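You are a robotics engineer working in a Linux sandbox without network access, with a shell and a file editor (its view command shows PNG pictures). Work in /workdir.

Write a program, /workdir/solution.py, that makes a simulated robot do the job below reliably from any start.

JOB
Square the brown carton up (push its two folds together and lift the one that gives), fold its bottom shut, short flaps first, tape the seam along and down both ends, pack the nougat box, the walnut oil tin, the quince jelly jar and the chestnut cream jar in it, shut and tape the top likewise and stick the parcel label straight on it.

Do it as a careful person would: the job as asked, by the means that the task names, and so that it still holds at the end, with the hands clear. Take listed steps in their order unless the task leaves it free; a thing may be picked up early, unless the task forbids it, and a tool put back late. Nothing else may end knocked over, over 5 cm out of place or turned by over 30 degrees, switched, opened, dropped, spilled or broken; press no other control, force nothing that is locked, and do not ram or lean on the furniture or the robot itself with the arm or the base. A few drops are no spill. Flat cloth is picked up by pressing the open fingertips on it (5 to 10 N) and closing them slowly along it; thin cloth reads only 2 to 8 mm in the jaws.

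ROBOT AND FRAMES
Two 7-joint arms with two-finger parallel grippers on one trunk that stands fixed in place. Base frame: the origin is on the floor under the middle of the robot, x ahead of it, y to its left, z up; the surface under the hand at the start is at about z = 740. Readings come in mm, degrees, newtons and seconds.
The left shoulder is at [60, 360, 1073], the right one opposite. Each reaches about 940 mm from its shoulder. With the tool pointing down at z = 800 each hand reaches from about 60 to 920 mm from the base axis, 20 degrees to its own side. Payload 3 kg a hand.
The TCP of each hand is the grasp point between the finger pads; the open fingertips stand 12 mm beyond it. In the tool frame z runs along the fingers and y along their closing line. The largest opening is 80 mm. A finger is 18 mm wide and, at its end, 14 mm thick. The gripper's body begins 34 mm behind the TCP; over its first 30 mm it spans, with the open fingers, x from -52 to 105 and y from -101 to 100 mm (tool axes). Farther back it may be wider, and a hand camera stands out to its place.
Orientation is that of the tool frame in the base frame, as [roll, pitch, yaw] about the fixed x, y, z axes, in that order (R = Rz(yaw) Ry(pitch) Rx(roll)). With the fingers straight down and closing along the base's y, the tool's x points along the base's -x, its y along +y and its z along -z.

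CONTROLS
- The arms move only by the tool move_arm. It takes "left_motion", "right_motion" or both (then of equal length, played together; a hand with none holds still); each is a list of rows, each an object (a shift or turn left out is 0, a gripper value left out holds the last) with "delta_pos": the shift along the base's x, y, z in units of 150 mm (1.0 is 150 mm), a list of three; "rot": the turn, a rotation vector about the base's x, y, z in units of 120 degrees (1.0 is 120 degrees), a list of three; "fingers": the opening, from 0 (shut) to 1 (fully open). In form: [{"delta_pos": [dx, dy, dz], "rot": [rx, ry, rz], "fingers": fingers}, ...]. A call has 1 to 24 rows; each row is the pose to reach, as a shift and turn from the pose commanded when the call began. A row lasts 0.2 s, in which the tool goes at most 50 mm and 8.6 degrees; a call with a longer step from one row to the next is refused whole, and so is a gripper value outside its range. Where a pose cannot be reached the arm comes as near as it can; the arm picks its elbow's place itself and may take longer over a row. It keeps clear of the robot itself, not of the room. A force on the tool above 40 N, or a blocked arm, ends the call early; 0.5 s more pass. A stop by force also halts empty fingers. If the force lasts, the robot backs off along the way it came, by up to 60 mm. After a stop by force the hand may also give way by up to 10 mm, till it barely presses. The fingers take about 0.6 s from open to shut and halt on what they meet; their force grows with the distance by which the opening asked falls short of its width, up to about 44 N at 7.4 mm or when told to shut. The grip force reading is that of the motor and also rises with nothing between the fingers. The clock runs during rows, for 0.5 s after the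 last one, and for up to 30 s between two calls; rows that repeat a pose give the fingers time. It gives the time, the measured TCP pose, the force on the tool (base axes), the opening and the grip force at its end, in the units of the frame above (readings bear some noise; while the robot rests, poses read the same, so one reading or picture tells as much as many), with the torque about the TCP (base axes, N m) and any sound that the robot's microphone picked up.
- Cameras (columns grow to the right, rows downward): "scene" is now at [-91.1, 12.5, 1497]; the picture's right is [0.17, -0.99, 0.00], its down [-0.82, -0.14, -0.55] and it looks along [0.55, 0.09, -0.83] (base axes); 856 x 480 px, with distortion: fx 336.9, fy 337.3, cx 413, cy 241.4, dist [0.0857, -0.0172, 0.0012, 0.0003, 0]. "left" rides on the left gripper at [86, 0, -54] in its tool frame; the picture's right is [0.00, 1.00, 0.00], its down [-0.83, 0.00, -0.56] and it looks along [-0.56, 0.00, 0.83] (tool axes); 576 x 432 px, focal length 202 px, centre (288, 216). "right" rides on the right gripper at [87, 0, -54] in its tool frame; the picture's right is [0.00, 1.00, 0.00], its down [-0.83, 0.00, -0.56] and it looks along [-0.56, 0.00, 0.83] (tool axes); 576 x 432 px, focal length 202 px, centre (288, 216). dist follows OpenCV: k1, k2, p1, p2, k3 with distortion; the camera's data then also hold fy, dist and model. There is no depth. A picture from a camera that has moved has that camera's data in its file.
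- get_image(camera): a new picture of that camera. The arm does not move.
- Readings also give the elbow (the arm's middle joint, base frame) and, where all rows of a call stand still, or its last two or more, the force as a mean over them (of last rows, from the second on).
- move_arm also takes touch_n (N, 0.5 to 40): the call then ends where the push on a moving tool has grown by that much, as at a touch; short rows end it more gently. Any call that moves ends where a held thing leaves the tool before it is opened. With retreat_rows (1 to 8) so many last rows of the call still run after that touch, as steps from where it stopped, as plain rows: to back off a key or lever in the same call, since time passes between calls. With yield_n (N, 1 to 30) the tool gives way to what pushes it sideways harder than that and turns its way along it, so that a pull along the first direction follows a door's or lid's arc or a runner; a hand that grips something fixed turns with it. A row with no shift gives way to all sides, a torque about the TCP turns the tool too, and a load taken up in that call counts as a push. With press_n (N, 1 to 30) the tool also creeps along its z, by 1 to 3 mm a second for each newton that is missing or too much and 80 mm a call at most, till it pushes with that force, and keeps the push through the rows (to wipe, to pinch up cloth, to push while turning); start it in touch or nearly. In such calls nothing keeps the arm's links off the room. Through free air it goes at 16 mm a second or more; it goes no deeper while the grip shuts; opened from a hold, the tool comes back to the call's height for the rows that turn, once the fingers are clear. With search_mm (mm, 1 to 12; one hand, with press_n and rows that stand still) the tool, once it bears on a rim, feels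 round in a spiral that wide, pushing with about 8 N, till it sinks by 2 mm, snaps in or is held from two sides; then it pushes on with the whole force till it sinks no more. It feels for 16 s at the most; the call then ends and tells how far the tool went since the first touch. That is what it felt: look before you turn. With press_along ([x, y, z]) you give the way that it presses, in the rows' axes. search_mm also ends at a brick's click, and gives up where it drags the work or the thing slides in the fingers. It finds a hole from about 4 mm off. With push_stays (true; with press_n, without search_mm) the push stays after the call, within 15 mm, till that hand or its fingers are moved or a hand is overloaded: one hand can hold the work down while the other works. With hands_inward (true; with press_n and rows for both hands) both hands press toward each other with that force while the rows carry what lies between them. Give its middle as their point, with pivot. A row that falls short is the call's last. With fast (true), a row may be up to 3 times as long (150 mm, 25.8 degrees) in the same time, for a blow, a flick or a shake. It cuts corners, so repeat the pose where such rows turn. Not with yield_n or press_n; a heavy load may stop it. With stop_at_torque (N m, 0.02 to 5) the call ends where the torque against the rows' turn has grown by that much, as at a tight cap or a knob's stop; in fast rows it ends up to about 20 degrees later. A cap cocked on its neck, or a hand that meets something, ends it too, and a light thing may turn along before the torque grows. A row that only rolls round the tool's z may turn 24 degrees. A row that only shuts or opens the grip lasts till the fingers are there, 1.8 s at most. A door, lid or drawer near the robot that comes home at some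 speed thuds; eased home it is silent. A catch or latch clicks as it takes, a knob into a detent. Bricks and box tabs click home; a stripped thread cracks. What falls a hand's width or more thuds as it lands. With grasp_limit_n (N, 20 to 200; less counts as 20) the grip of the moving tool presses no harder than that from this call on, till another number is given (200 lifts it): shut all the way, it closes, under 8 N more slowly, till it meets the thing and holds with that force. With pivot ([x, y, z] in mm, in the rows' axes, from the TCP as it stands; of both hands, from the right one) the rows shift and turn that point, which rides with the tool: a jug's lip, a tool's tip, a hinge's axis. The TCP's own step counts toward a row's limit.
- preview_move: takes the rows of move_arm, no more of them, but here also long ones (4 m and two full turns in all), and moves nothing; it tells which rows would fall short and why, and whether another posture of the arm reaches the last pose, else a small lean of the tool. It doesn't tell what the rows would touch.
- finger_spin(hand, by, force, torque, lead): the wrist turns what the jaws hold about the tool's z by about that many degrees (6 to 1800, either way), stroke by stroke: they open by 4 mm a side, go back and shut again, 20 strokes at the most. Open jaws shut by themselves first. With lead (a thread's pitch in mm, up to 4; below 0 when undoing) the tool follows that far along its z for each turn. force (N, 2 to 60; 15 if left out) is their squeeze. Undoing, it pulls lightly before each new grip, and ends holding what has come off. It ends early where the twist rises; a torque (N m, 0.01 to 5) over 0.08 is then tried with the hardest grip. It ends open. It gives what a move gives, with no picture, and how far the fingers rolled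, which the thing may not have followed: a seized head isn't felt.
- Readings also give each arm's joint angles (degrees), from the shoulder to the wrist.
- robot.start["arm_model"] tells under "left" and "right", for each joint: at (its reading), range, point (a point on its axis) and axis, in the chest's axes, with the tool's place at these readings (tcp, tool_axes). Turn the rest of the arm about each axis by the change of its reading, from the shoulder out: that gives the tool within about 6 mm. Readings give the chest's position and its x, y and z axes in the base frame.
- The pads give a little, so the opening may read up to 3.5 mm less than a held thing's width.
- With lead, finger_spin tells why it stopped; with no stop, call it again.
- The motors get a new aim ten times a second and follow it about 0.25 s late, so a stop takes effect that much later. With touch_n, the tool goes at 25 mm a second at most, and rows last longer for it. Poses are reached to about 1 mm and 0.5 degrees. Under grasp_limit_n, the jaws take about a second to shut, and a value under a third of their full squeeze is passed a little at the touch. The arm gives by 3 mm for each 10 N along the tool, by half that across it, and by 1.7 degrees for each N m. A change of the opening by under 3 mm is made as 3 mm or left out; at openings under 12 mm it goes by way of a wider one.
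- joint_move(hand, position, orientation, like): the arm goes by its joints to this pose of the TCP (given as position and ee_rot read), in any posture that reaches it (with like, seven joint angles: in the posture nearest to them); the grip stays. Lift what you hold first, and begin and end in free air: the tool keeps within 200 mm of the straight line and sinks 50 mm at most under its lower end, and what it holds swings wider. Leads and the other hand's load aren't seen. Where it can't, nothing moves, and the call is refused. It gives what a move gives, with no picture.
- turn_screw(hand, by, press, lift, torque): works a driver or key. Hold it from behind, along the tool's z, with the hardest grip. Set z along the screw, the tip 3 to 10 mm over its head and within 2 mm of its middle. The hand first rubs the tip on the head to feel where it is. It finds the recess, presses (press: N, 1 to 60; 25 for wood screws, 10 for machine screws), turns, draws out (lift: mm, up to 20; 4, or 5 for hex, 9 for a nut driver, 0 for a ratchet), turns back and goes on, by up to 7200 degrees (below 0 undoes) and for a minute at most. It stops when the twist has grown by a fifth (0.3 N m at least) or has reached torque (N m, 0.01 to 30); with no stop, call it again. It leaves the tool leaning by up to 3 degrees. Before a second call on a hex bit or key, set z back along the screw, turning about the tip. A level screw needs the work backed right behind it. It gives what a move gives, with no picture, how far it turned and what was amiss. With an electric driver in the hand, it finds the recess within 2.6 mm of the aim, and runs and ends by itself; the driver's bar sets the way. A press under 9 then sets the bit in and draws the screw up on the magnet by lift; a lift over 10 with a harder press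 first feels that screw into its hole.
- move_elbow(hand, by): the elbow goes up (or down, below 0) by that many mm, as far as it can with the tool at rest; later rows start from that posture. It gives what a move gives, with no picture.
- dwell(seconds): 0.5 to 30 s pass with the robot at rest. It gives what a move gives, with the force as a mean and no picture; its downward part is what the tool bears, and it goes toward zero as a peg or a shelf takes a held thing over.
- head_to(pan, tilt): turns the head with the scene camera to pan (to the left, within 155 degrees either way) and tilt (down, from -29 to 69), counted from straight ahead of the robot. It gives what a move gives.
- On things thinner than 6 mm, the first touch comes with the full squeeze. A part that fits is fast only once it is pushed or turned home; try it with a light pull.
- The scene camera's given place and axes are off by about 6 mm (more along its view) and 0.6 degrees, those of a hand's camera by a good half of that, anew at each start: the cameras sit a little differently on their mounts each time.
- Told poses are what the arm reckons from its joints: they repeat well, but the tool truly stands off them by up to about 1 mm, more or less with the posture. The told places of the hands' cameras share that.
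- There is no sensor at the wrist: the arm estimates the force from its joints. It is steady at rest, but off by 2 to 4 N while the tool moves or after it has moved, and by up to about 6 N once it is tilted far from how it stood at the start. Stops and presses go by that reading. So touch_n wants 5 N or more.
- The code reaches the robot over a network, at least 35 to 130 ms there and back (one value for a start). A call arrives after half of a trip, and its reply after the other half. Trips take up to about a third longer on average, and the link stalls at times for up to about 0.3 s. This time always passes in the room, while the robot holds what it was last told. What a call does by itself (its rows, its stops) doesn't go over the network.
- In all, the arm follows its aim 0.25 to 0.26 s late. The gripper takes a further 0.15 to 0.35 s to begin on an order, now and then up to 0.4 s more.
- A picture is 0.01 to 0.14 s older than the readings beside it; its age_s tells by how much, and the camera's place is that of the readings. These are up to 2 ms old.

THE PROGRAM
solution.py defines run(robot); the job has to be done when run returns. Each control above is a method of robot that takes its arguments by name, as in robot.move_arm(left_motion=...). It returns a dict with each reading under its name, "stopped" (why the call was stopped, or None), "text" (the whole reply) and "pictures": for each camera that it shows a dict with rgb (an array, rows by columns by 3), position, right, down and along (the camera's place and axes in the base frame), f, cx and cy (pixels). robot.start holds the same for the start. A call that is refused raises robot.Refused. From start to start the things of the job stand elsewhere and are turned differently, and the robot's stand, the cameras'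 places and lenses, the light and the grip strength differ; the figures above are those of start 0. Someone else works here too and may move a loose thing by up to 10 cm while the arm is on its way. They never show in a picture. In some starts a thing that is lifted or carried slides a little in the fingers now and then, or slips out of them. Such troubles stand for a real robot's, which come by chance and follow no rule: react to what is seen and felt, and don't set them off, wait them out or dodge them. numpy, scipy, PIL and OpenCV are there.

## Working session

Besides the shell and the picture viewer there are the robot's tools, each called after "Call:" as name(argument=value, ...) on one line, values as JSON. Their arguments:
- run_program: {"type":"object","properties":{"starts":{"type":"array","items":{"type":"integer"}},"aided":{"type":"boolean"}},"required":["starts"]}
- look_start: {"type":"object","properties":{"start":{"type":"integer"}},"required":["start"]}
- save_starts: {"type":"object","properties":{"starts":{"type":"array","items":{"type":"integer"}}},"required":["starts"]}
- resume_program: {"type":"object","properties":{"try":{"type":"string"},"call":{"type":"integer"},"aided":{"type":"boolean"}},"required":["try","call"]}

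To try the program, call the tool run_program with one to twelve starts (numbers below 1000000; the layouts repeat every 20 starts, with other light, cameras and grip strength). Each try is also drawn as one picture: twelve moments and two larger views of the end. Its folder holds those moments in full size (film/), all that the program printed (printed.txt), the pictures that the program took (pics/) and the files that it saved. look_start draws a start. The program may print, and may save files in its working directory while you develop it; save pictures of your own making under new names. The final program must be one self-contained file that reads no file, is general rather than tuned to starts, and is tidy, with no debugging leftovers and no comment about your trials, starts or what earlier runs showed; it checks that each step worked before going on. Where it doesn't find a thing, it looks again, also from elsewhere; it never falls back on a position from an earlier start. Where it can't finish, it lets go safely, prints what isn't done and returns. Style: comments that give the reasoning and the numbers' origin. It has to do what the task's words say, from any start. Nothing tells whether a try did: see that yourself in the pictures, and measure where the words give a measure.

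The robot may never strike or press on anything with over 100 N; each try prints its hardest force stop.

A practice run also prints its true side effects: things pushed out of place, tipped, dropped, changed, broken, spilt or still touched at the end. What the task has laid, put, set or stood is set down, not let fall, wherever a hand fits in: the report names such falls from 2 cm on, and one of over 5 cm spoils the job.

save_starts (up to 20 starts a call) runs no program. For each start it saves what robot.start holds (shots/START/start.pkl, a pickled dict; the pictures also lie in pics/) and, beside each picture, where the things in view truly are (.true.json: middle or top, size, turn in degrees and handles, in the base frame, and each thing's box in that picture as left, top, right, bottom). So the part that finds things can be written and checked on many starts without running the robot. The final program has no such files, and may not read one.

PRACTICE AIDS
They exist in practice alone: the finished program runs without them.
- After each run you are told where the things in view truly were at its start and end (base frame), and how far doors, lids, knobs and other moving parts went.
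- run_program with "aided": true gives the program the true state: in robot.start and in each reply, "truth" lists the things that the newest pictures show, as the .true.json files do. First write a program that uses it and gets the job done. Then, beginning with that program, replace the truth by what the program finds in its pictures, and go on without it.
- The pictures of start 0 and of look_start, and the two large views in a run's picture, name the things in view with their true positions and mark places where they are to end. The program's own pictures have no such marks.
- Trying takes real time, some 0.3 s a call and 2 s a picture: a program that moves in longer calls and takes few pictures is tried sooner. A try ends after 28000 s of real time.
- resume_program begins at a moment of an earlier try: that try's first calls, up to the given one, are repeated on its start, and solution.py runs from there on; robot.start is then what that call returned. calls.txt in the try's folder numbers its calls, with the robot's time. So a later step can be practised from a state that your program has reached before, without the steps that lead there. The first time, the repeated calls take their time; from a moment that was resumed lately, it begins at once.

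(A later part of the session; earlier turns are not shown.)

```bash
cd /workdir && sed -n 1,560p src/d_job.py
```

```text
# --------------------------------------------------------------------------------------------------------- job

# Grips on the tape gun, as the hand's pose in the gun's axes. All take the handle's front end, near the weight.
GUN_GRIPS = [(vec(-35, -17, 32), R) for R in (frame(-Z, -X), frame(-Z, X), turn(Y, -25) @ frame(-Z, X))]
WORK_GRIP = GUN_GRIPS[-1]
ROLLER = vec(141.5, -49.5, 29)                              # the middle of its roller, whose radius is 12
TAB = 46                                                    # the leaflet shows the tape half way down the end walls

# How each good is packed: its place (along u, v and up), the camera's side there, the hand's lean from that side,
# and how far from the middle and how deep the fingers take it. The hand (202 by 157 mm) only fits
# into the carton, or over its rim, in these ways. The short flaps make the floor 4 mm higher at the ends.
Packing = namedtuple('Packing', 'slot camera lean offset depth')
PACKING = {
    NOUGAT: Packing(vec(0, -30, 5), Y, 12, 22, 14),
    TIN: Packing(vec(0, 46.5, 5), Y, 15, 0, 32),
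    QUINCE: Packing(vec(-55, 0, 9), X, 0, 0, 12),
    CHESTNUT: Packing(vec(55, 0, 9), -X, 0, 0, 12),
}
# Opening and force. The thin box gives by 3 mm under the gentlest grip; the upturned gun has to swing in the fingers.
SQUEEZE = {(NOUGAT, 0): (41, 20), (GUN, 1): (0, 22)}
TABLE_TOP = Block((0, 0, TABLE / 2), (4000, 4000, TABLE))
CIRCLE = np.vstack([drum(0, 0, 140, [0]), drum(0, 0, 210, [120])])  # the room in which the carton and the fingers turn
FOOTING = drum(0, 0, 105, [0])                              # this much of it has to be table
STILL = np.zeros(3), np.eye(3)
EDGE = (-9, 0, 12)                                          # the fingertips' edge away from the camera


def swings(a, b):
    """Ways from one pose to another with the wrist turning either way round."""
    middle = between(a, b, 0.5)
    return [[a, middle, b], [a, (middle[0], turn(Z, 180) @ middle[1]), b]]


def on_gun(stand, grip):
    """The hand's pose for a grip on the gun that lies at a stand (foot, yaw)."""
    return compose((stand[0], turn(Z, stand[1])), grip)


def roll_of(gun):
    """The middle of the gun's tape roll."""
    return gun.centre + gun.axes @ vec(37, 10, 0)


def load_points(block, grip):
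    """The hand and what it holds, in tool axes."""
    return np.vstack([hand_points(30), (block.points(30) - grip[0]) @ grip[1]])


class Job:
    def __init__(self, robot):
        self.rig = Rig(robot)
        self.eyes, self.things = Eyes(self.rig), self.rig.things
        self.carton = self.station = self.gun_home = self.gun_stand = self.pick = None
        self.expected, self.attempt = [], 0
        self.gun_tries = iter(range(45))                    # for the whole job, so that a gun that is gone ends it

    # ------------------------------------------------------------------------------------------ ways of working

    def achieve(self, what, done, action, tries=3):
        """Acts on the carton and looks at it until it is as it should be."""
        for self.attempt in range(tries):
            if done(self.carton):
                return
            self.expected = []                              # the action says how it may leave the carton
            note('ACT', what, action.__name__, '#%d' % self.rig.robot.n)
            try:
                action(self.carton)
            except Trouble as trouble:
                print(f'While trying to {what}: {trouble}')
                note('TROUBLE', what, trouble)
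                self.expected *= not isinstance(trouble, Cramped)
                self.back_off()
            self.carton = self.eyes.carton(*self.expected, self.carton)
            if GUN in self.eyes.lost or not self.gun_at(self.gun_stand, 50):
                with suppress(Trouble):
                    self.move_gun([self.gun_stand])
                self.carton = self.eyes.carton(self.carton)
            tr(self.rig)
        if not done(self.carton):
            raise Trouble(f'could not {what}')

    def back_off(self):
        """Lets go and draws the hands back along their fingers, then up and aside."""
        rig = self.rig
        for hand in HANDS:
            if rig.aim[hand][0][2] < CLEAR - 5:
                with suppress(Trouble):
                    rig.grip(hand, min(80, rig.width(hand) + 12))
                    rig.slide(hand, -40 * rig.aim[hand][1][:, 2], step=10)
        for way_out, hand in product((rig.rise, rig.park, rig.park), HANDS):      # one may wait for the other
            with suppress(Trouble):
                way_out(hand)

    def best(self, options, enough=10, least=0):
        """The first option (hand, ..., its way or both hands' ways) that is followed with ease, else the easiest."""
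        eases = []
        for option in options:
            ways = option[-1] if isinstance(option[-1], dict) else {option[0]: option[-1]}
            eases.append((self.rig.ease(**ways), option))
            if eases[-1][0] >= enough:
                break
        ease, option = max(eases, key=lambda pair: pair[0], default=(0, None))
        note('  best', len(eases), round(ease))
        if ease <= least:
            raise Cramped('neither arm finds a way')
        return option

    def free_place(self, wish, cloud, footing, but=(), also=()):
        """The place near a wish at which a cloud of points is clear of all things and others are on the table.

        The arms' reach is wide but shallow, so it rather gives way sideways.
        """
        spots = Plan(level(wish), (300, 400), 10).points.reshape(-1, 3)
        spots = spots[self.eyes.table.distance(spots[:, None] + footing).max(1) < 0]
        blocks = [thing for name, thing in self.things.items() if name not in but] + list(also)
        for spot in spots[np.argsort(np.linalg.norm((spots - level(wish)) * (3, 1, 0), axis=1))]:
            if all(block.distance(cloud + spot).min() > 8 for block in blocks):
                return spot
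        return None

    def take(self, name, choose):
        """Grips a thing. choose gives (hand, opening, way) for it; the way begins with the grip."""
        rig, eyes, stance = self.rig, self.eyes, self.things[name].stance

        def seen_from(hand, pose):
            rig.move(**{hand: pose})
            return eyes.spot(name, [eyes.view(hand)], self.things[name].foot) and self.things[name].stance == stance

        for _ in range(4):
            before = self.things[name]
            hand, opening, way = choose(before)
            over = shifted(way[0], Z * 70 + (before.foot - level(way[0][0])) * (stance > 0))
            rig.prepare(fingers=opening, but=name, **{hand: [over] + way})
            if not any(seen_from(hand, shifted(over, Z * up)) for up in ((130, 60) if stance else (0, 130))):
                break
            thing = self.things[name]                       # someone may have moved it meanwhile
            twist = wrap(thing.yaw - before.yaw, 360 if name == GUN or stance else 180)
            twist *= len(STANCES[name][stance].yaws) > 1    # an upright jar is the same all round
            if max(distance(thing.foot, before.foot), abs(twist)) < (15 if stance else 7):
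                self.pick = thing.foot + turn(Z, twist) @ (way[0][0] - before.foot), turn(Z, twist) @ way[0][1]
                rig.move(step=15, wary=True, **{hand: [shifted(self.pick, Z * 50), self.pick]})
                if not 15 < rig.grip(hand, *SQUEEZE.get((name, stance), (0, 200))) < opening - 3 or rig.squeeze(hand) < 5:
                    break
                note('  took', name, rig.width(hand), rig.squeeze(hand), rig.force(hand).round())
                return hand, opening, [self.pick] + way[1:]
        eyes.lost.add(name)
        raise Trouble(f'the {name} is not where it seemed to be')

    def look_again(self, name, hand, pose):
        """Makes sure from close by that a thing has not been moved or misjudged."""
        before = self.things[name]
        self.rig.move(**{hand: pose})
        self.eyes.spot(name, [self.eyes.view(hand)], before.foot)
        if distance(self.things[name].foot, before.foot) > 12 or self.things[name].stance != before.stance:
            raise Trouble(f'the {name} is not as it seemed')

    def grips(self, name, thing, packing, camera=-X):
        """Grips on a good, as (opening, pose): first those with the most room and the camera on the given side."""
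        size, found = 2 * KINDS[name].body.half, []
        for angle in {NOUGAT: (0, 180), TIN: (0, 180, 90, 270)}.get(name, range(0, 360, 30)) if not thing.stance else ():
            along = heading(thing.yaw + angle)
            pose = (thing.foot + along * packing.offset + Z * (size[2] - packing.depth + 12),
                    leaning(along, -along, packing.lean))
            for slack in (22, 12):
                opening = size[int(angle % 180 == 0)] + slack
                room = self.rig.room([shifted(pose, Z * 200), pose], hand_points(opening), name, [self.carton.block()])
                if room > 2:
                    edgewise = name == TIN and angle % 180 > 0
                    found.append((min(room, 8) + slack / 2 + 2 * along @ camera - 6 * edgewise, opening, pose))
                    break
        return [grip[1:] for grip in sorted(found, key=lambda grip: -grip[0])]

    def carry(self, name, choose):
        """Takes a good along a way whose last poses lead straight down to its place, and lets go there."""
        rig = self.rig
        hand, _, way = self.take(name, choose)
        width, thing = rig.width(hand), self.things[name]

        def check_hold():
            if abs(rig.width(hand) - width) > 4 or rig.squeeze(hand) < 5:
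                self.things[name] = KINDS[name].body.put(rig.aim[hand][0], thing.yaw)
                self.eyes.lost.add(name)
                raise Trouble(f'the {name} has slipped from the fingers')

        try:
            rig.move(step=10, **{hand: at_height(way[0], min(way[0][0][2] + 40, way[1][0][2]))})
            rig.move(step=30, **{hand: way[1:-2]})
            rig.move(step=10, **{hand: way[-2]})
            rig.move(step=4, **{hand: way[-1]})
        except Trouble:                                     # if it is still in the hand, it goes back to where it stood
            check_hold()
            rig.move(step=25, **{hand: [at_height(rig.aim[hand], way[1][0][2]), way[2], way[1]]})
            rig.move(step=8, **{hand: way[0]})
            raise
        note('  carried', name, rig.force(hand).round(), KNOWN.get(name, {}).get('foot_top_z'))
        check_hold()
        centre, axes = compose(compose(way[-1], inverse(way[0])), (thing.centre, thing.axes))
        self.things[name] = KINDS[name].body.put(centre, bearing(axes[:, 0]))
        self.eyes.lost.discard(name)
        rig.grip(hand, width + 14)
        rig.move(step=15, **{hand: [way[-2], shifted(way[-2], Z * 60)]})

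    # ------------------------------------------------------------------------------------------------ making room

    def survey(self):
        """Finds everything and takes the gun out of the way."""
        self.carton = self.eyes.survey()
        self.gun_home = self.things[GUN]
        self.choose_station()
        self.gun_stand = self.move_gun(self.gun_stands()[:4])

    def choose_station(self):
        """The place where the carton is worked on has room for it lying flat and for the hands at their widest."""
        flat, lying = Carton(-Y * HALF_SHORT, -90, lying=True, skew=2), Carton((0, 0), -90, lying=True, shut_below=True)
        poses = self.rolling_way(lying, lying.but(lying=False), 'left', 45)[::2]
        poses += self.rolling_way(Carton((0, 0), -90, lying=False), lying, 'left', 45)[::2]
        poses += [self.left_stop(flat, a, -15) for a in (2, 60, 75, 92)]
        shape = np.vstack([hand_points(80, 30), drum(0, 0, 55, (-130, -200))])            # with the wrist
        hands = np.vstack([shape @ R.T + p - Z * TABLE for p, R in poses])
        cloud = np.vstack([flat.block().points(25) - Z * TABLE, hands + Y * 8, CIRCLE])
        self.station = self.free_place(vec(500, -180), cloud, FOOTING, but=[GUN])
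        if self.station is None or self.station[1] < -290:  # so far right, the left arm would be at full stretch
            self.station = self.free_place(vec(500, -180), cloud, FOOTING, but=[GUN, *GOODS])
        if self.station is None:
            raise Trouble('there is no room on the table')
        note('station', self.station, 'table', self.eyes.table.foot)
        for name in GOODS * 2:
            if name in self.things and self.things[name].distance(cloud + self.station).min() < 5:
                with suppress(Trouble):
                    self.set_aside(name, self.things[name].foot, cloud + self.station)
                self.back_off()
                self.eyes.find(name, self.eyes.overview(self.things[name].foot, 200))

    def set_aside(self, name, wish, keep_free):
        """Moves a good or, if it is hemmed in, a neighbour of it."""
        foot = self.things[name].foot
        around = np.vstack([keep_free, Block(foot, (170, 170, 20)).points(25)])
        gaps = {good: distance(self.things[good].foot, foot) for good in GOODS if good in self.things}
        for good in sorted((good for good in gaps if gaps[good] < 200), key=gaps.get):
            with suppress(Cramped):
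                return self.move_good(good, *((wish, keep_free) if good == name else (self.things[good].foot, around)))
        raise Cramped(f'the {name} is hemmed in')

    def move_good(self, name, wish, keep_free):
        """Moves a good as near to a wish as it can stand clear of some points, with room round it for the hand."""
        rig, body, carton = self.rig, KINDS[name].body, self.carton.block()
        upright = PACKING[name]._replace(lean=0, offset=0, depth=23 if name == TIN else 12)
        others = [thing for other, thing in self.things.items() if other != name] + [carton]

        def moves(thing):
            spots = Plan(level(wish), (300, 400), 20).points.reshape(-1, 3)
            for spot in spots[np.argsort(np.linalg.norm(spots - level(wish), axis=1))]:
                moved = body.put(spot, thing.yaw)
                if (self.eyes.table.distance(spot) < -60 and distance(spot, thing.foot) > 20 and spot[0] < 680
                        and min(other.distance(moved.points(15)).min() for other in others) > 35
                        and moved.distance(keep_free).min() > 20
                        and all(self.grips(name, body.put(spot + 6 * heading(a), thing.yaw), PACKING[name])
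                                for a in (0, 120, 240))):
                    yield spot - thing.foot

        def lifts(thing):
            top = thing.axes[:, 2]
            if thing.stance:    # a toppled jar is stood up on the way; at these leans the hand clears the table
                grips = [(74, (thing.centre + top * 10, leaning(top * side, top, lean)))
                         for side, lean in ((-1, 50), (1, 30))]
                turns = [turn(Z, a) @ turn(np.cross(top, Z), 93) for a in (0, 70, -70, 140, -140)]
< truncated lines 268-284 >
...      raise
            thing = self.things[name]
            self.slide_away(name, thing.foot + Z * 2 * body.half[2], moves(thing), 6)

    def slide_away(self, name, top, moves, newtons):
        """Where there is no room for the fingers beside a thing, their tips press on its top and slide it away."""
        rig, thing, carton = self.rig, self.things[name], [self.carton.block()]
        holds = [leaning(heading(angle)) for angle in (180, 135, 225, 90, 270)]
        holds += [leaning(out, out, 40) for out in (self.carton.u, -self.carton.u, -self.carton.v)]  # off a wall

        def room(by):
            return rig.room([STILL, shifted(STILL, by)], thing.points(15), name, carton)

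        def options():
            for by in moves:
                if room(by) > min(4, room(0 * by) - 1):
                    for R, hand in product(holds, HANDS):
                        way = [place(top + step, R, tip(R)) for step in (Z * 150, Z * 8, Z * 8 + by)]
                        if rig.room(way, hand_points(0), name, carton) > 3:
                            yield hand, by, way

        hand, by, way = self.best(islice(options(), 30))
        note('  slide', by)
        rig.prepare(fingers=0, but=name, **{hand: way})
        self.look_again(name, hand, way[0])
        rig.move(step=15, wary=True, **{hand: way[1]})
        if rig.feel(hand, -Z, newtons, 21):
            rig.slide(hand, by, step=8)
            self.things[name] = STANCES[name][thing.stance].body.put(thing.foot + by, thing.yaw, thing.stance)
        rig.slide(hand, Z * 60, step=15)
        rig.rise(hand)

    def gun_stands(self):
        """Places (foot, yaw) for the gun beside the station, with its head towards the robot, as it is taken up."""
        wish, stands = self.station - X * 40 - Y * 450, []
        for width, yaw in product((720, 660), (195, 170, 180, 220, 145)):     # the hands' room beside the flat carton
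            cloud = KINDS[GUN].body.points(25) @ turn(Z, yaw).T
            bench = Block(self.station - Y * 30, (330, width, 300))
            foot = self.free_place(wish, cloud, cloud * 0.9, but=[GUN], also=[bench])
            if foot is not None and self.rig.ease(right=[on_gun((foot, yaw), WORK_GRIP)]) > 8:
                stands.append((foot, yaw))
        return sorted(stands, key=lambda stand: stand[0][0] > wish[0] + 60)   # far out, a slip takes it out of reach

    def gun_at(self, stand, slack):
        gun = self.things[GUN]
        return not gun.stance and distance(gun.foot, stand[0]) < slack and abs(wrap(gun.yaw - stand[1])) < slack / 2.5

    def move_gun(self, stands):
        """Brings the gun to the first of these stands that it can be taken to, and gives that stand."""
        rig, eyes = self.rig, self.eyes
        if not stands:
            raise Trouble('there is no place for the tape gun')
        for _ in self.gun_tries:
            rig.park('left')
            foot = eyes.find(GUN, [eyes.view('right'), eyes.view('scene')]).foot
            for stand in stands:
                if self.gun_at(stand, 25):
                    eyes.lost.discard(GUN)
                    return stand
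            with self.gun_mishaps():
                rig.park('left')                            # it may have helped with the search
                if GUN in eyes.lost and (close := eyes.glance('right', level(foot - X * 60, 1020), -X)):
                    eyes.spot(GUN, close, foot)
                try:
                    (self.carry_gun, self.turn_gun_over, self.topple_gun)[min(self.things[GUN].stance, 2)](stands)
                except Cramped:
                    if self.pick:
                        raise
                    self.drag_gun(stands)
        raise Trouble('could not move the tape gun')

    @contextmanager
    def gun_mishaps(self):
        """After a mishap, a gun that is still in the hand goes back where it was taken from."""
        rig, self.pick = self.rig, None
        try:
            yield
        except Trouble as trouble:
            print(f'While working with the tape gun: {trouble}')
            note('TROUBLE gun', trouble)
            if self.pick:
                self.eyes.lost.add(GUN)
                with suppress(Trouble):
                    if 15 < rig.width('right') < 30 and rig.squeeze('right') > 5:
                        if distance(rig.aim['right'][0], self.pick[0]) > 30:
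                            rig.prepare(loaded=True, but=GUN, right=[self.pick])
                        self.set_gun_down(self.pick)
            self.back_off()

    def room_at_gun(self, way, opening=60):
        """True if the hand can come down on the start of a way near the gun and follow it."""
        way = [shifted(way[0], Z * 250)] + way
        return bool(self.rig.room(way, hand_points(opening), GUN, [self.carton.block()]) > 2)

    def carry_gun(self, stands):
        """Level and as low as things allow."""
        rig = self.rig

        def options(gun, lift):
            for grip, stand in product(GUN_GRIPS, stands):
                start, end = on_gun((gun.foot, gun.yaw), grip), on_gun(stand, grip)
                for way in swings(shifted(start, Z * lift), shifted(end, Z * lift)) * self.room_at_gun([start]):
                    if rig.room(way, load_points(KINDS[GUN].body, grip), GUN, [self.carton.block()]) > 8:
                        yield 'right', 60, [start] + way + [end, at_height(end, 1000)]

        def lowest(gun):
            with suppress(Cramped):
                return self.best(options(gun, 30), least=2)
            return self.best(options(gun, 130))

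        way = self.take(GUN, lowest)[2]
        rig.move(right=way[1], step=12)
        rig.move(right=way[2:4], step=25, swing=6)
        self.set_gun_down(way[4])

    def set_gun_down(self, pose):
        rig = self.rig
        rig.move(right=shifted(pose, Z * 30), step=20)
        with suppress(Trouble):                             # if it has sagged in the fingers, it touches down early
            rig.move(right=shifted(pose, Z), step=5, wary=True)
        rig.grip('right', 60)
        rig.slide('right', Z * 70, step=20)
        rig.rise('right')

    def turn_gun_over(self, stands):
        """Lifted by its tail, the upturned gun swings in the fingers till it hangs; it is laid down the other way.

        Friction holds it 20 degrees short of plumb, so the hand tips from one side to the other on the way.
        """
        rig = self.rig

        def arc(stand, side, camera):                       # the fingers are 291 mm from the roller's front
            return [on_gun(stand, (vec(153 - 291 * cosd(a) + 27 * sind(a), 17 * side, 291 * sind(a) + 30 * cosd(a)),
                                   leaning(X * camera, -X, a / 3))) for a in range(0, 81, 10)]

        def places():
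            yield from stands
            for yaw in (90, 0, 135, 45):                    # any free place will do for now
                cloud = KINDS[GUN].body.points(25) @ turn(Z, yaw).T
                foot = self.free_place(vec(520, stands[0][0][1]), cloud * 1.2, cloud, [GUN], [self.carton.block()])
                if foot is not None:
                    yield foot, yaw

        def options(gun):
            for lift, stand, camera in product((30, 130), places(), (-1, 1)):
                up, down = arc((gun.foot, gun.yaw), 1, camera), arc(stand, -1, -camera)[::-1]
                for way in swings(shifted(up[-1], Z * lift), shifted(down[0], Z * lift)) * self.room_at_gun(up):
                    if rig.room([(p, np.eye(3)) for p, _ in way], drum(0, 0, 90, (-290, -200, -100, 0)), GUN,
                                [self.carton.block()]) > 0:
                        yield 'right', 60, up + way + down

        way = self.take(GUN, lambda gun: self.best(options(gun)))[2]
        self.pick = None                                    # there is no way back
        rig.move(right=way[1:12], step=12, swing=5)
        gun_note(rig, 'hanging')
        rig.move(right=way[12:-1], step=10)
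        gun_note(rig, 'laid')
        self.set_gun_down(way[-1])
        gun_note(rig, 'down')

    def topple_gun(self, stands):
        """The gun that stands on edge is taken by the top of its roll and tipped over; if there is room, hub upward.

        It falls by itself from 26 degrees on. The hand leans towards the tail, away from the raised roller.
        """
        rig, gun, carton = self.rig, self.things[GUN], [self.carton.block()]
        tail, hub, roll = -heading(gun.yaw), gun.axes[:, 2], roll_of(gun)

        def options():
            for push, ahead, back in product((-hub, hub), (0, 70, 140, 210), (0, 70, 130)):   # it may be drawn out first
                by, edge = -tail * ahead - push * back, level(roll) + push * 27
                fallen = KINDS[GUN].body.put(gun.foot + by + push * 80, gun.yaw)
                if (self.eyes.table.distance(np.array([fallen.centre, roll + by])).max() > -80
                        or rig.room([STILL], np.vstack([fallen.points(30), gun.points(30) + by]), GUN, carton) < -10):
                    continue
                for R in (leaning(tail, tail, 28), leaning(-tail, tail, 28), leaning(tail, tail, 15)):
                    grip = roll - 38 * R[:, 2]
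                    way = [(grip, R), (grip + Z * 3, R)] + [
                        compose((edge + by + Z * 3, turn(np.cross(Z, push), a)), (grip - edge, R)) for a in range(0, 43, 7)]
                    way.append(shifted(way[-1], -70 * way[-1][1][:, 2]))
                    if self.room_at_gun(way, 80):
                        yield 'right', way

        way = self.best(options(), 5, least=2)[1]
        rig.prepare(fingers=80, but=GUN, right=way)
        rig.move(right=shifted(way[0], Z * 90))
        rig.move(right=way[0], step=15, wary=True)
        if not 45 < rig.grip('right', 0) < 65:
            raise Trouble('the tape gun is not where it seemed to be')
        rig.move(right=way[1:-1], step=10, swing=4)
        gun_note(rig, 'tipped')
        rig.grip('right', 80)
        rig.move(right=way[-1], step=6)
        rig.rise('right')

    def drag_gun(self, stands):
        """Slides the gun out into the open, and rather towards a stand."""
        gun = self.things[GUN]

        def merit(by):
            room = self.rig.room([shifted(STILL, by)], gun.points(30), GUN, [self.carton.block()])
            inside = 50 - self.eyes.table.distance(gun.points() + by).max()
            return min(room, inside, 90) - distance(gun.foot + by, stands[0][0]) / 10

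        # On edge, it would roll away under a push along it.
        angles = [a for a in range(0, 360, 30) if gun.stance < 2 or abs(sind(a)) > 0.7]
        moves = sorted((heading(gun.yaw + a) * far for a in angles for far in (70, 140)), key=merit, reverse=True)
        self.slide_away(GUN, roll_of(gun) + Z * (54 if gun.stance > 1 else 25), moves[:12], 10)

    def drag(self, carton):
        """Two spread fingertips press the lying carton flat and take it to the station; it turns late, when clear."""
        rig, goal = self.rig, carton.but(foot=self.station - Y * HALF_SHORT, yaw=-90, skew=2)
        self.expected = [goal, goal.but(skew=20, foot=goal.foot + Y * 5)]
        flat = level(carton.wall('front')[0]) + carton.u * HALF_SHORT
        press = [place(flat + carton.u * 150 * (cosd(a) - 1) + Z * (13 + 150 * sind(a)), leaning(-carton.v))
                 for a in np.linspace(max(carton.skew, 2), 2, 6)]
        way = [place(flat + s * (goal.foot - flat) + Z * 18, leaning(-heading(carton.yaw + 90 + s * s * (
            goal.yaw - carton.yaw)))) for s in np.linspace(0, 1, 7)]
        rig.prepare(fingers=80, right=press + way)
        rig.move(right=shifted(press[0], Z * 30))
        rig.move(right=press, step=8)
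        down = rig.feel('right', -Z, 9, 18) or 18
        rig.move(right=[shifted(pose, -Z * down) for pose in way[1:]], step=10, swing=3)
        rig.slide('right', Z * 30 + Y * 3, step=5)
        rig.slide('right', Z * 40 + Y * 15, step=10)

    # --------------------------------------------------------------------------------------------- squaring up

    def square_up(self):
        """Opens the lying carton and stands it on its top flaps."""
        def go_on(carton):
            astray = distance(level(carton.wall('front')[0]), self.station) > 25 or abs(carton.yaw + 90) > 6
            if astray and carton.skew < 8 and self.attempt < 3:
                return self.drag(carton)
            try:
                if carton.skew > 65:
                    return self.roll(carton)
                return self.prise(carton) if carton.skew < 8 else self.crank(carton)
            except Cramped:
                self.choose_station()
                return self.drag(carton)

        self.achieve('square the carton up', lambda c: not c.lying, go_on, tries=12)

    @staticmethod
    def left_stop(carton, angle, push):
        """The left fingers' side against the left fold. As the wall there rises they lean away, and then climb it."""
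        lean, up = np.interp(angle, [30, 60, 85], [0, 27, 42]), np.interp(angle, [60, 85], [0, 30])
        fold = level(carton.wall('front')[0] - carton.u * HALF_LONG)
        return place(fold + carton.u * (push + up * cosd(angle)) + Z * (1 + 18 * sind(lean) + up * sind(angle)),
                     leaning(-carton.u, -carton.u, lean), EDGE)

    def prise(self, carton):
        """Pushes the folds together and lifts the right one along its arc, which leaves the carton ajar."""
        rig, u = self.rig, carton.u
        self.expected = [carton.but(skew=19, foot=carton.foot - u * 4)]
        hinge = carton.wall('front')[0] + u * HALF_LONG

        def poses(angles, push=None):
            ways = {'left': [], 'right': []}
            for a in angles:                                # 11 mm too far is 30 N, which starts the right fold
                k = push or np.interp(a, [6, 10, 14, 20, 30, 45], [11 + self.attempt / 2, 8, 5, 3, 1, 0])
                fold = hinge + 150 * (u * cosd(a) + Z * sind(a)) + CARD * (u * sind(a) - Z * cosd(a))
                ways['left'].append(self.left_stop(carton, min(a, 52), k))
                ways['right'].append(place(fold - u * k, leaning(u, u, -3), (-9, 0, np.interp(a, [2, 6], [8.5, 6]))))
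            return ways

        beside, arc = poses([2], -15), poses([2, 6, 10, 14, 20, 30, 40, 50, 58])
        rig.prepare(fingers=0, **{hand: beside[hand] + arc[hand] for hand in HANDS})
        rig.move(**{hand: shifted(beside[hand][0], Z * 40) for hand in HANDS})
        rig.move(step=12, **beside)
        rig.move(step=3, **poses([2]))
        note('  pushed', rig.force('left').round(), rig.force('right').round())
        rig.move(step=4, swing=3, **arc)
        tr(rig, 'top')
        rig.move(step=6, swing=3, **poses([50, 40, 30, 20, 12], -1))     # eased back, or it would jump
        rig.move(step=15, left=shifted(rig.aim['left'], Z * 30 - u * 10), right=shifted(rig.aim['right'], Z * 30 + u * 20))
```

```bash
cd /workdir && sed -n 262,288p src/d_job.py; echo ......; sed -n 560,830p src/d_job.py
```

```text
        def lifts(thing):
            top = thing.axes[:, 2]
            if thing.stance:    # a toppled jar is stood up on the way; at these leans the hand clears the table
                grips = [(74, (thing.centre + top * 10, leaning(top * side, top, lean)))
                         for side, lean in ((-1, 50), (1, 30))]
                turns = [turn(Z, a) @ turn(np.cross(top, Z), 93) for a in (0, 70, -70, 140, -140)]
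            else:
                grips = self.grips(name, thing, upright)[:4] or self.grips(name, thing, upright._replace(lean=-35))
                turns = [np.eye(3)]
            for by, R, (opening, grip), hand in product(islice(moves(thing), 3), turns, grips, HANDS):
                end = compose((thing.foot + by + Z * body.half[2], R), shifted(grip, -thing.centre))
                low = not thing.stance and rig.room([grip, end], load_points(thing, grip), name, [carton]) > 5
                way = [shifted(between(grip, end, share), Z * (15 if low else 100)) for share in (0, 0.5, 1)]
                if rig.room([grip] + way + [end], hand_points(opening), name, [carton]) > 3:
                    yield hand, opening, [grip] + way + [shifted(end, Z * 14), end]

        rig.park(*HANDS)
        try:
            note('  aside', name)
            self.carry(name, lambda thing: self.best(lifts(thing)))
        except Cramped:
            if name != NOUGAT:                              # a taller thing would topple
                raise
            thing = self.things[name]
            self.slide_away(name, thing.foot + Z * 2 * body.half[2], moves(thing), 6)

    def slide_away(self, name, top, moves, newtons):
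......
        rig.move(step=15, left=shifted(rig.aim['left'], Z * 30 - u * 10), right=shifted(rig.aim['right'], Z * 30 + u * 20))

    def crank(self, carton):
        """Takes the raised fold between the open fingers and swings it well past upright, as it springs back."""
        rig, u = self.rig, carton.u
        front = carton.wall('front')[0]
        self.expected = [carton.but(skew=a, foot=front + u * HALF_SHORT * cosd(a)) for a in (77, 45, 13)]

        def notch(a, gap=None):
            """One finger lies outside the fold, the other so far above the upper wall (below 0 it presses)."""
            gap = np.interp(a, [72, 88, 100, 130], [1, -5.5, -5, -2.5]) if gap is None else gap
            lean = np.interp(a, [10, 30, 110, 150], [20, 25, 25, 10])
            out, up = 150 * cosd(a), 150 * sind(a)
            z = up + CARD + gap - 45 * sind(lean)
            corners = [(out + CARD * sind(a), up - CARD * cosd(a)), (out, up + CARD)]
            touches = [x - (height - z) * sind(lean) / cosd(lean) for x, height in corners if height > z]
            if a > 30 and z < corners[0][1]:
                touches.append(out + ((z - up) * cosd(a) + CARD) / sind(a))
            R = leaning(-carton.v, u, lean)
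            return place(front + u * (HALF_LONG + max(touches)) + Z * z, R, (0, 22.5 * np.sign(R[:, 1] @ u), 12))

        first = max(10, min(carton.skew - 3, 60))
        rise, over = np.r_[first, np.arange(first + 3, 92, 4), 92], [notch(a) for a in np.linspace(94, 131, 15)]
        right, left = [notch(a) for a in rise], [self.left_stop(carton, max(a, 60), -1 - 2.5 * (a > 70)) for a in rise]
        start = shifted(right[0], u * 4)
        rig.prepare(fingers=0, right=[start] + right + over, left=left[:1] + left + left[-1:] * 15)
        rig.grip('right', 45)
        rig.move(left=shifted(left[0], Z * 40 - u * 12), right=shifted(start, Z * 50))
        rig.move(left=shifted(left[0], -u * 12), right=start, step=6)
        rig.move(left=left[0], step=4)
        rig.move(left=left, right=right, step=4, swing=3)
        tr(rig, 'at 92')
        rig.slide('left', -u * 10, step=1.5)                # past upright the right finger alone pins the carton down
        tr(rig, 'free')
        rig.slide('left', Z * 60 - u * 15)
        rig.rise('left')
        rig.move(right=over, step=4)
        tr(rig, 'at 131')
        rig.move(right=[notch(a, -3.5) for a in np.linspace(129, 80, 22)], step=5)
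        rig.move(right=[notch(80, 4)] + [notch(a, 4) for a in range(78, 65, -2)], step=1.5)
        rig.slide('right', u * 20 + Z * 80, step=8)

    # -------------------------------------------------------------------------------------------------- folding

    def fold(self):
        """Shuts the upper flaps, short ones first. Left alone, they spring back to about 55 and 40 degrees."""
        def long_ones_in(c):
            return min(c.flap('front'), c.flap('back')) > 25

        self.achieve('fold the short flaps', lambda c: long_ones_in(c) or min(c.flap('left'), c.flap('right')) > 42,
                     self.fold_short)
        self.achieve('fold the long flaps', long_ones_in, self.fold_long)

    def fold_short(self, carton):
        """The fingertips press on a flap's free edge and take it along its arc, past level."""
        rig, R = self.rig, leaning(-carton.v, carton.v, 20)
        self.expected = [carton.but(skew=90, flaps=np.where([0, 1, 0, 1], 56, carton.flaps))]
        arcs = [[place(carton.on_flap(side, a, 76) - 3 * carton.wall(side)[2], R, EDGE)
                 for a in np.linspace(carton.flap(side), 110, 23)] for side in ('right', 'left') if carton.flap(side) < 48]
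        high = carton.middle[2] + 210
        rig.park('left')
        rig.prepare(fingers=0, right=sum(arcs, []))
        for arc in arcs:
            rig.move(right=[at_height(arc[0], high), shifted(arc[0], Z * 20)])
            rig.move(right=shifted(arc[0], Z * 6), step=5)
            down = (rig.feel('right', -Z, 5, 13) or 9) - 6
            note('  edge', down)
            arc = [shifted(pose, -Z * down * max(0, 1 - k / 8)) for k, pose in enumerate(arc)]
            rig.move(right=arc[1:], step=4)
            rig.move(right=arc[:9:-1] + [at_height(arc[10], high)], step=12)
            tr(rig, 'short')

    def fold_long(self, carton):
        """The open right hand holds both short flaps down till the front flap covers them; then the back one."""
        rig, u, v = self.rig, carton.u, carton.v
        self.expected = [carton.but(flaps=[42, 86, 42, 86])]
        R = leaning(-v, v, 20)
        rolled = turn(v, -14) @ R                           # one short flap after the other, so that they don't meet

        def on_left_flap(angle):
            return place(carton.on_flap('left', angle, 76, 0) + Z * CARD * sind(angle) + v * 2 - u * 9, rolled,
                         (-9, 54 * np.sign(rolled[:, 1] @ -u), 12))

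        def sweep(side, end, aside):
            """Fingers that lean out over a corner wedge the flap's edge inward, then press it down."""
            out = carton.wall(side)[2]
            R = leaning(unit(out + u * end), unit(out + u * end), 33)
            spot = tip(R, 0, -out - 2 * Z)
            way = [place(carton.on_flap(side, a, 74) + u * end * 88, R, spot * (0, 1, 1))
                   for a in np.linspace(min(carton.flap(side), 30) - 5, 45, 8)]
            way += [place(carton.on_flap(side, a, np.interp(a, [55, 90], [67, 60])) + u * end * 88, R, spot)
                    for a in (55, 65, 75, 85, 90)]
            return [shifted(way[0], u * end * aside + Z * 60), shifted(way[0], Z * 20 + out * 10)] + way + [
                shifted(way[-1], -Z * 2)]

        hold = [on_left_flap(a) for a in (54, 62, 70)] + [place(carton.middle + v * 2 + Z * 50.5, R, EDGE)]
        front, back = sweep('front', -1, 200), sweep('back', 1, 50)
        rig.park('left')
        rig.prepare(fingers=80, right=hold)
        rig.move(right=shifted(hold[0], Z * 25))
        rig.move(right=hold, step=5, swing=3)
        tr(rig, 'held')
        rig.prepare(fingers=0, left=front[:11])
        rig.move(left=front[:2])
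        rig.move(left=front[2:11], step=5)
        rig.slide('right', Z * 100 + v * 30, step=15)
        rig.move(left=front[11:], step=4)
        rig.slide('right', u * 150 + Z * 50)
        rig.prepare(fingers=0, right=back)
        rig.move(right=back[:2])
        rig.move(right=back[2:], step=5)
        tr(rig, 'shut')
        rig.move(left=front[:8:-1], right=back[:8:-1], step=8)
        rig.move(left=[shifted(front[9], Z * 40), front[0]], right=[shifted(back[9], Z * 40), back[0]])

    # --------------------------------------------------------------------------------------------------- taping

    def shift(self, carton, foot, yaw):
        """One stroke that turns the standing carton between the open hands towards a yaw.

        Before and after, they push it towards a place, across the walls that they touch. The left hand is at ease
        on walls that face between 70 and 160 degrees, so a half turn takes three strokes.
        """
        rig, wanted = self.rig, yaw - carton.yaw
        facing = [(wrap(carton.yaw + 90 * k), half) for k, half in enumerate((113.5, 78.5) * 2)]
        by, normal, half = max(((np.clip(a + wanted, 70, 160) - a, a, half) for a, half in facing if 62 < a < 168),
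                               key=lambda stroke: stroke[0] * np.sign(wanted))
        normals = np.array([heading(normal), heading(normal + by)])
        before, after = normals * np.linalg.solve(normals @ normals.T + 0.02 * np.eye(2),
                                                  normals @ (foot - carton.foot))[:, None]
        turns = round((carton.yaw + by + 60) / 180)         # the walls are named anew as the back comes to the front
        self.expected = [carton.but(foot=carton.foot + before + after, yaw=carton.yaw + by - 180 * turns,
                                    flaps=np.roll(carton.flaps, 2 * turns))]
        note('  stroke', carton.foot, carton.yaw, by, normal)

        def stroke(start, camera):
            def at(share, gap, moved):
                out = heading(start + by * share)
                R = leaning(out * camera, out, 10)
                return place(carton.top - Z * 32 + moved + out * (half + gap), R, tip(R, 0, -out))

            return ([at(0, 20, Z * 80), at(0, 20, 0), at(0, -1.5, 0)] + [at(s, -1.5, before) for s in np.linspace(0, 1, 7)]
                    + [at(1, gap, before + after + Z * up) for gap, up in ((-1.5, 0), (14, 0), (14, 80))])

        # Once the top is shut, the right hand's camera may also stand in over it.
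        options = [{'left': stroke(normal, 1), 'right': stroke(normal + 180, camera)}
                   for camera in ((-1, 1) if carton.shut_above else (1,))]
        ways, = self.best((ways,) for ways in options if rig.room(ways['right'], hand_points(80)) > 3)
        rig.prepare(fingers=80, **ways)
        for first, last, step in ((0, 1, 45), (1, 2, 12), (2, 3, 4), (3, 4, 10), (4, 7, 10), (7, 10, 10), (10, 11, 10), (11, 13, 20)):
            rig.move(step=step, swing=4, **{hand: poses[first:last] for hand, poses in ways.items()})
            tr(rig, 'shift %d' % last)

    @staticmethod
    def roller_at(carton, grip, out, up, tilt=35):
        """The hand that holds the roller so far right of the seam's middle and above it, the gun tilted back."""
        axes = turn(carton.v, tilt) @ np.column_stack([-Z, carton.u, -carton.v])
        return compose(place(carton.top + carton.u * out + Z * up, axes, ROLLER), grip)

    def taping_ways(self, carton, stand):
        """Ways from a grip on the gun to the carton's end, as low as things allow, and on along the strip."""
        pick, load = on_gun(stand, WORK_GRIP), load_points(KINDS[GUN].body, WORK_GRIP)
        strip = [self.roller_at(carton, WORK_GRIP, *spot) for spot in (
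            (190, 0), (150, -TAB), (126, -TAB), (126, 12), (110, 12, 15), (-25, 12, 15), (-5, 112, 25), (180, 70), (190, 0))]
        for lift in (40, 120, 250) * int(self.rig.room(strip, load, GUN) > 0):
            for lead in swings(shifted(pick, Z * lift), strip[0]):
                if self.rig.room(lead, load, GUN, [carton.block(), TABLE_TOP]) > 5:
                    yield 'right', 60, [pick] + lead + strip[1:] + lead[1::-1] + [pick]

    def tape(self):
        """Two strips that overlap in the middle; each runs up an end wall and along the seam."""
        # The right arm, so near its own shoulder, needs the seam turned a little to the left.
        also = [self.gun_home] if self.carton.shut_below else []
        x = self.carton.foot[0]
        foot = self.free_place(vec(x, np.interp(x, [380, 460], [-100, -170])), CIRCLE, FOOTING * 0.9, also=also)
        foot = self.carton.foot if foot is None else foot
        self.rig.park('left')
        _, yaw, self.gun_stand, _ = self.best(
            ('right', yaw, stand, way) for stand in [self.gun_stand] + self.gun_stands() for yaw in (-60, -50, -70, -40)
            for _, _, way in self.taping_ways(self.carton.but(foot=(x, foot[1]), yaw=yaw), stand))
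        note('tape at', foot, yaw, self.gun_stand)
        if not self.gun_at(self.gun_stand, 50):
            self.move_gun([self.gun_stand])

        def go_on(carton):
            eyes, top, u, v = self.eyes, carton.top, carton.u, carton.v
            if strips and not eyes.taped(eyes.views, top - u * 45, top - u * 105, v):
                return self.shift(carton, foot, yaw - 180)
            if abs(carton.yaw - yaw) > 6:
                return self.shift(carton, foot, yaw)
            self.lay_strip(carton)
            if GUN in eyes.lost:                            # it may lie where the hand goes next
                self.move_gun([self.gun_stand])
            edge = top + u * (HALF_LONG + CARD)
            near, far = eyes.glance('right', edge + u * 60 + Z * 95, u), eyes.overview(carton.foot)
            beside = near + [view for view in far if view.name == 'right']            # only these see the end wall
            if eyes.taped(near + far, top, edge - u * 8, v) and eyes.taped(beside, edge - Z * 8, edge - Z * 42, v):
                strips.append(carton)
                self.carton = carton.but(shut_above=True)

        strips = []
        self.achieve('tape the seam', lambda c: len(strips) == 2, go_on, tries=11)

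    def hold_shut(self, carton):
        """The open left hand presses both long flaps down at the left end, one after the other."""
        rig, u, v = self.rig, carton.u, carton.v
        R, spot = leaning(u, -u, 25), carton.top - u * 80
        rolled = turn(u, 14) @ R
        way = [place(spot + v * (78 - 76 * sind(a) + CARD * cosd(a)) + Z * (76 * cosd(a) + up), rolled,
                     (-9, 40 * np.sign(rolled[:, 1] @ v), 12)) for a, up in ((28, 21), (28, -16), (46, -12))]
        way += [place(spot + Z * 25, R, EDGE), place(spot, R, EDGE)]
        rig.prepare(fingers=80, left=way)
        rig.move(left=way[0])
        rig.move(left=way[1:], step=5, swing=3)
        rig.slide('left', -Z * 7, step=2)                   # the arm gives: this is about 12 N
        tr(rig, 'hold')

    def lay_strip(self, carton):
        rig, u = self.rig, carton.u
        if GUN in self.eyes.lost:
            raise Cramped('the tape gun is not at hand')
        self.expected = [carton.but(shut_above=True)]
        rig.park('right')
        self.hold_shut(carton)

        def look():
            """The gun may slide or swing in the fingers; it is steered by where it is now."""
            nonlocal grip
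            grip = slipped(grip, self.eyes.gun_in_hand(grip) - lying)
            self.pick = compose(compose(way[0], inverse(WORK_GRIP)), grip)
            gun_truth(rig, grip)

        def at(*spot):
            return self.roller_at(carton, grip, *spot)

        with self.gun_mishaps():
            way = self.take(GUN, lambda gun: self.best(self.taping_ways(carton, (gun.foot, gun.yaw))))[2]
            grip, lying = WORK_GRIP, self.eyes.gun_in_hand(WORK_GRIP)
            rig.move(right=way[1], step=8)
            rig.move(right=way[2:4], step=20, swing=6)
            look()
            if grip[1][:, 2] @ WORK_GRIP[1][:, 2] < cosd(12):
                raise Trouble('the tape gun has swung too far in the fingers')
            # Tape is laid wherever the roller presses with 4 N or more, so both faces are found by touch.
            rig.move(right=at(150, -TAB), step=20)
            rig.move(right=at(132, -TAB), step=5)
            wall = 132 - (rig.feel('right', -u, 5, 17) or 13) - 1
            note('  wall', wall)
            rig.move(right=at(wall, -4), step=4)
            rig.move(right=[at(132, -2), at(130, 20), at(108, 20, 15)], step=6)
            look()
            rig.move(right=at(108, 20, 15), step=6)
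            top = 20 - (rig.feel('right', -Z, 6, 17) or 13)
            note('  top', top)
            rig.move(right=at(-25, top, 15), step=5)
            rig.move(right=at(-5, 112, 25), step=15)        # the tape parts as the gun is lifted
            look()
            rig.move(right=way[-5:-1], step=20, swing=6)
            self.set_gun_down(self.pick)
            self.pick = None
            rig.slide('left', Z * 25, step=8)
            rig.rise('left')

    # --------------------------------------------------------------------------------------------- turning over

    def turn_over(self):
        def go_on(carton):
            if not carton.lying and (abs(carton.yaw + 90) > 8 or abs(carton.foot[1] - self.station[1]) > 15):
                self.shift(carton, self.station, -90)
            else:
                self.roll(carton)
```

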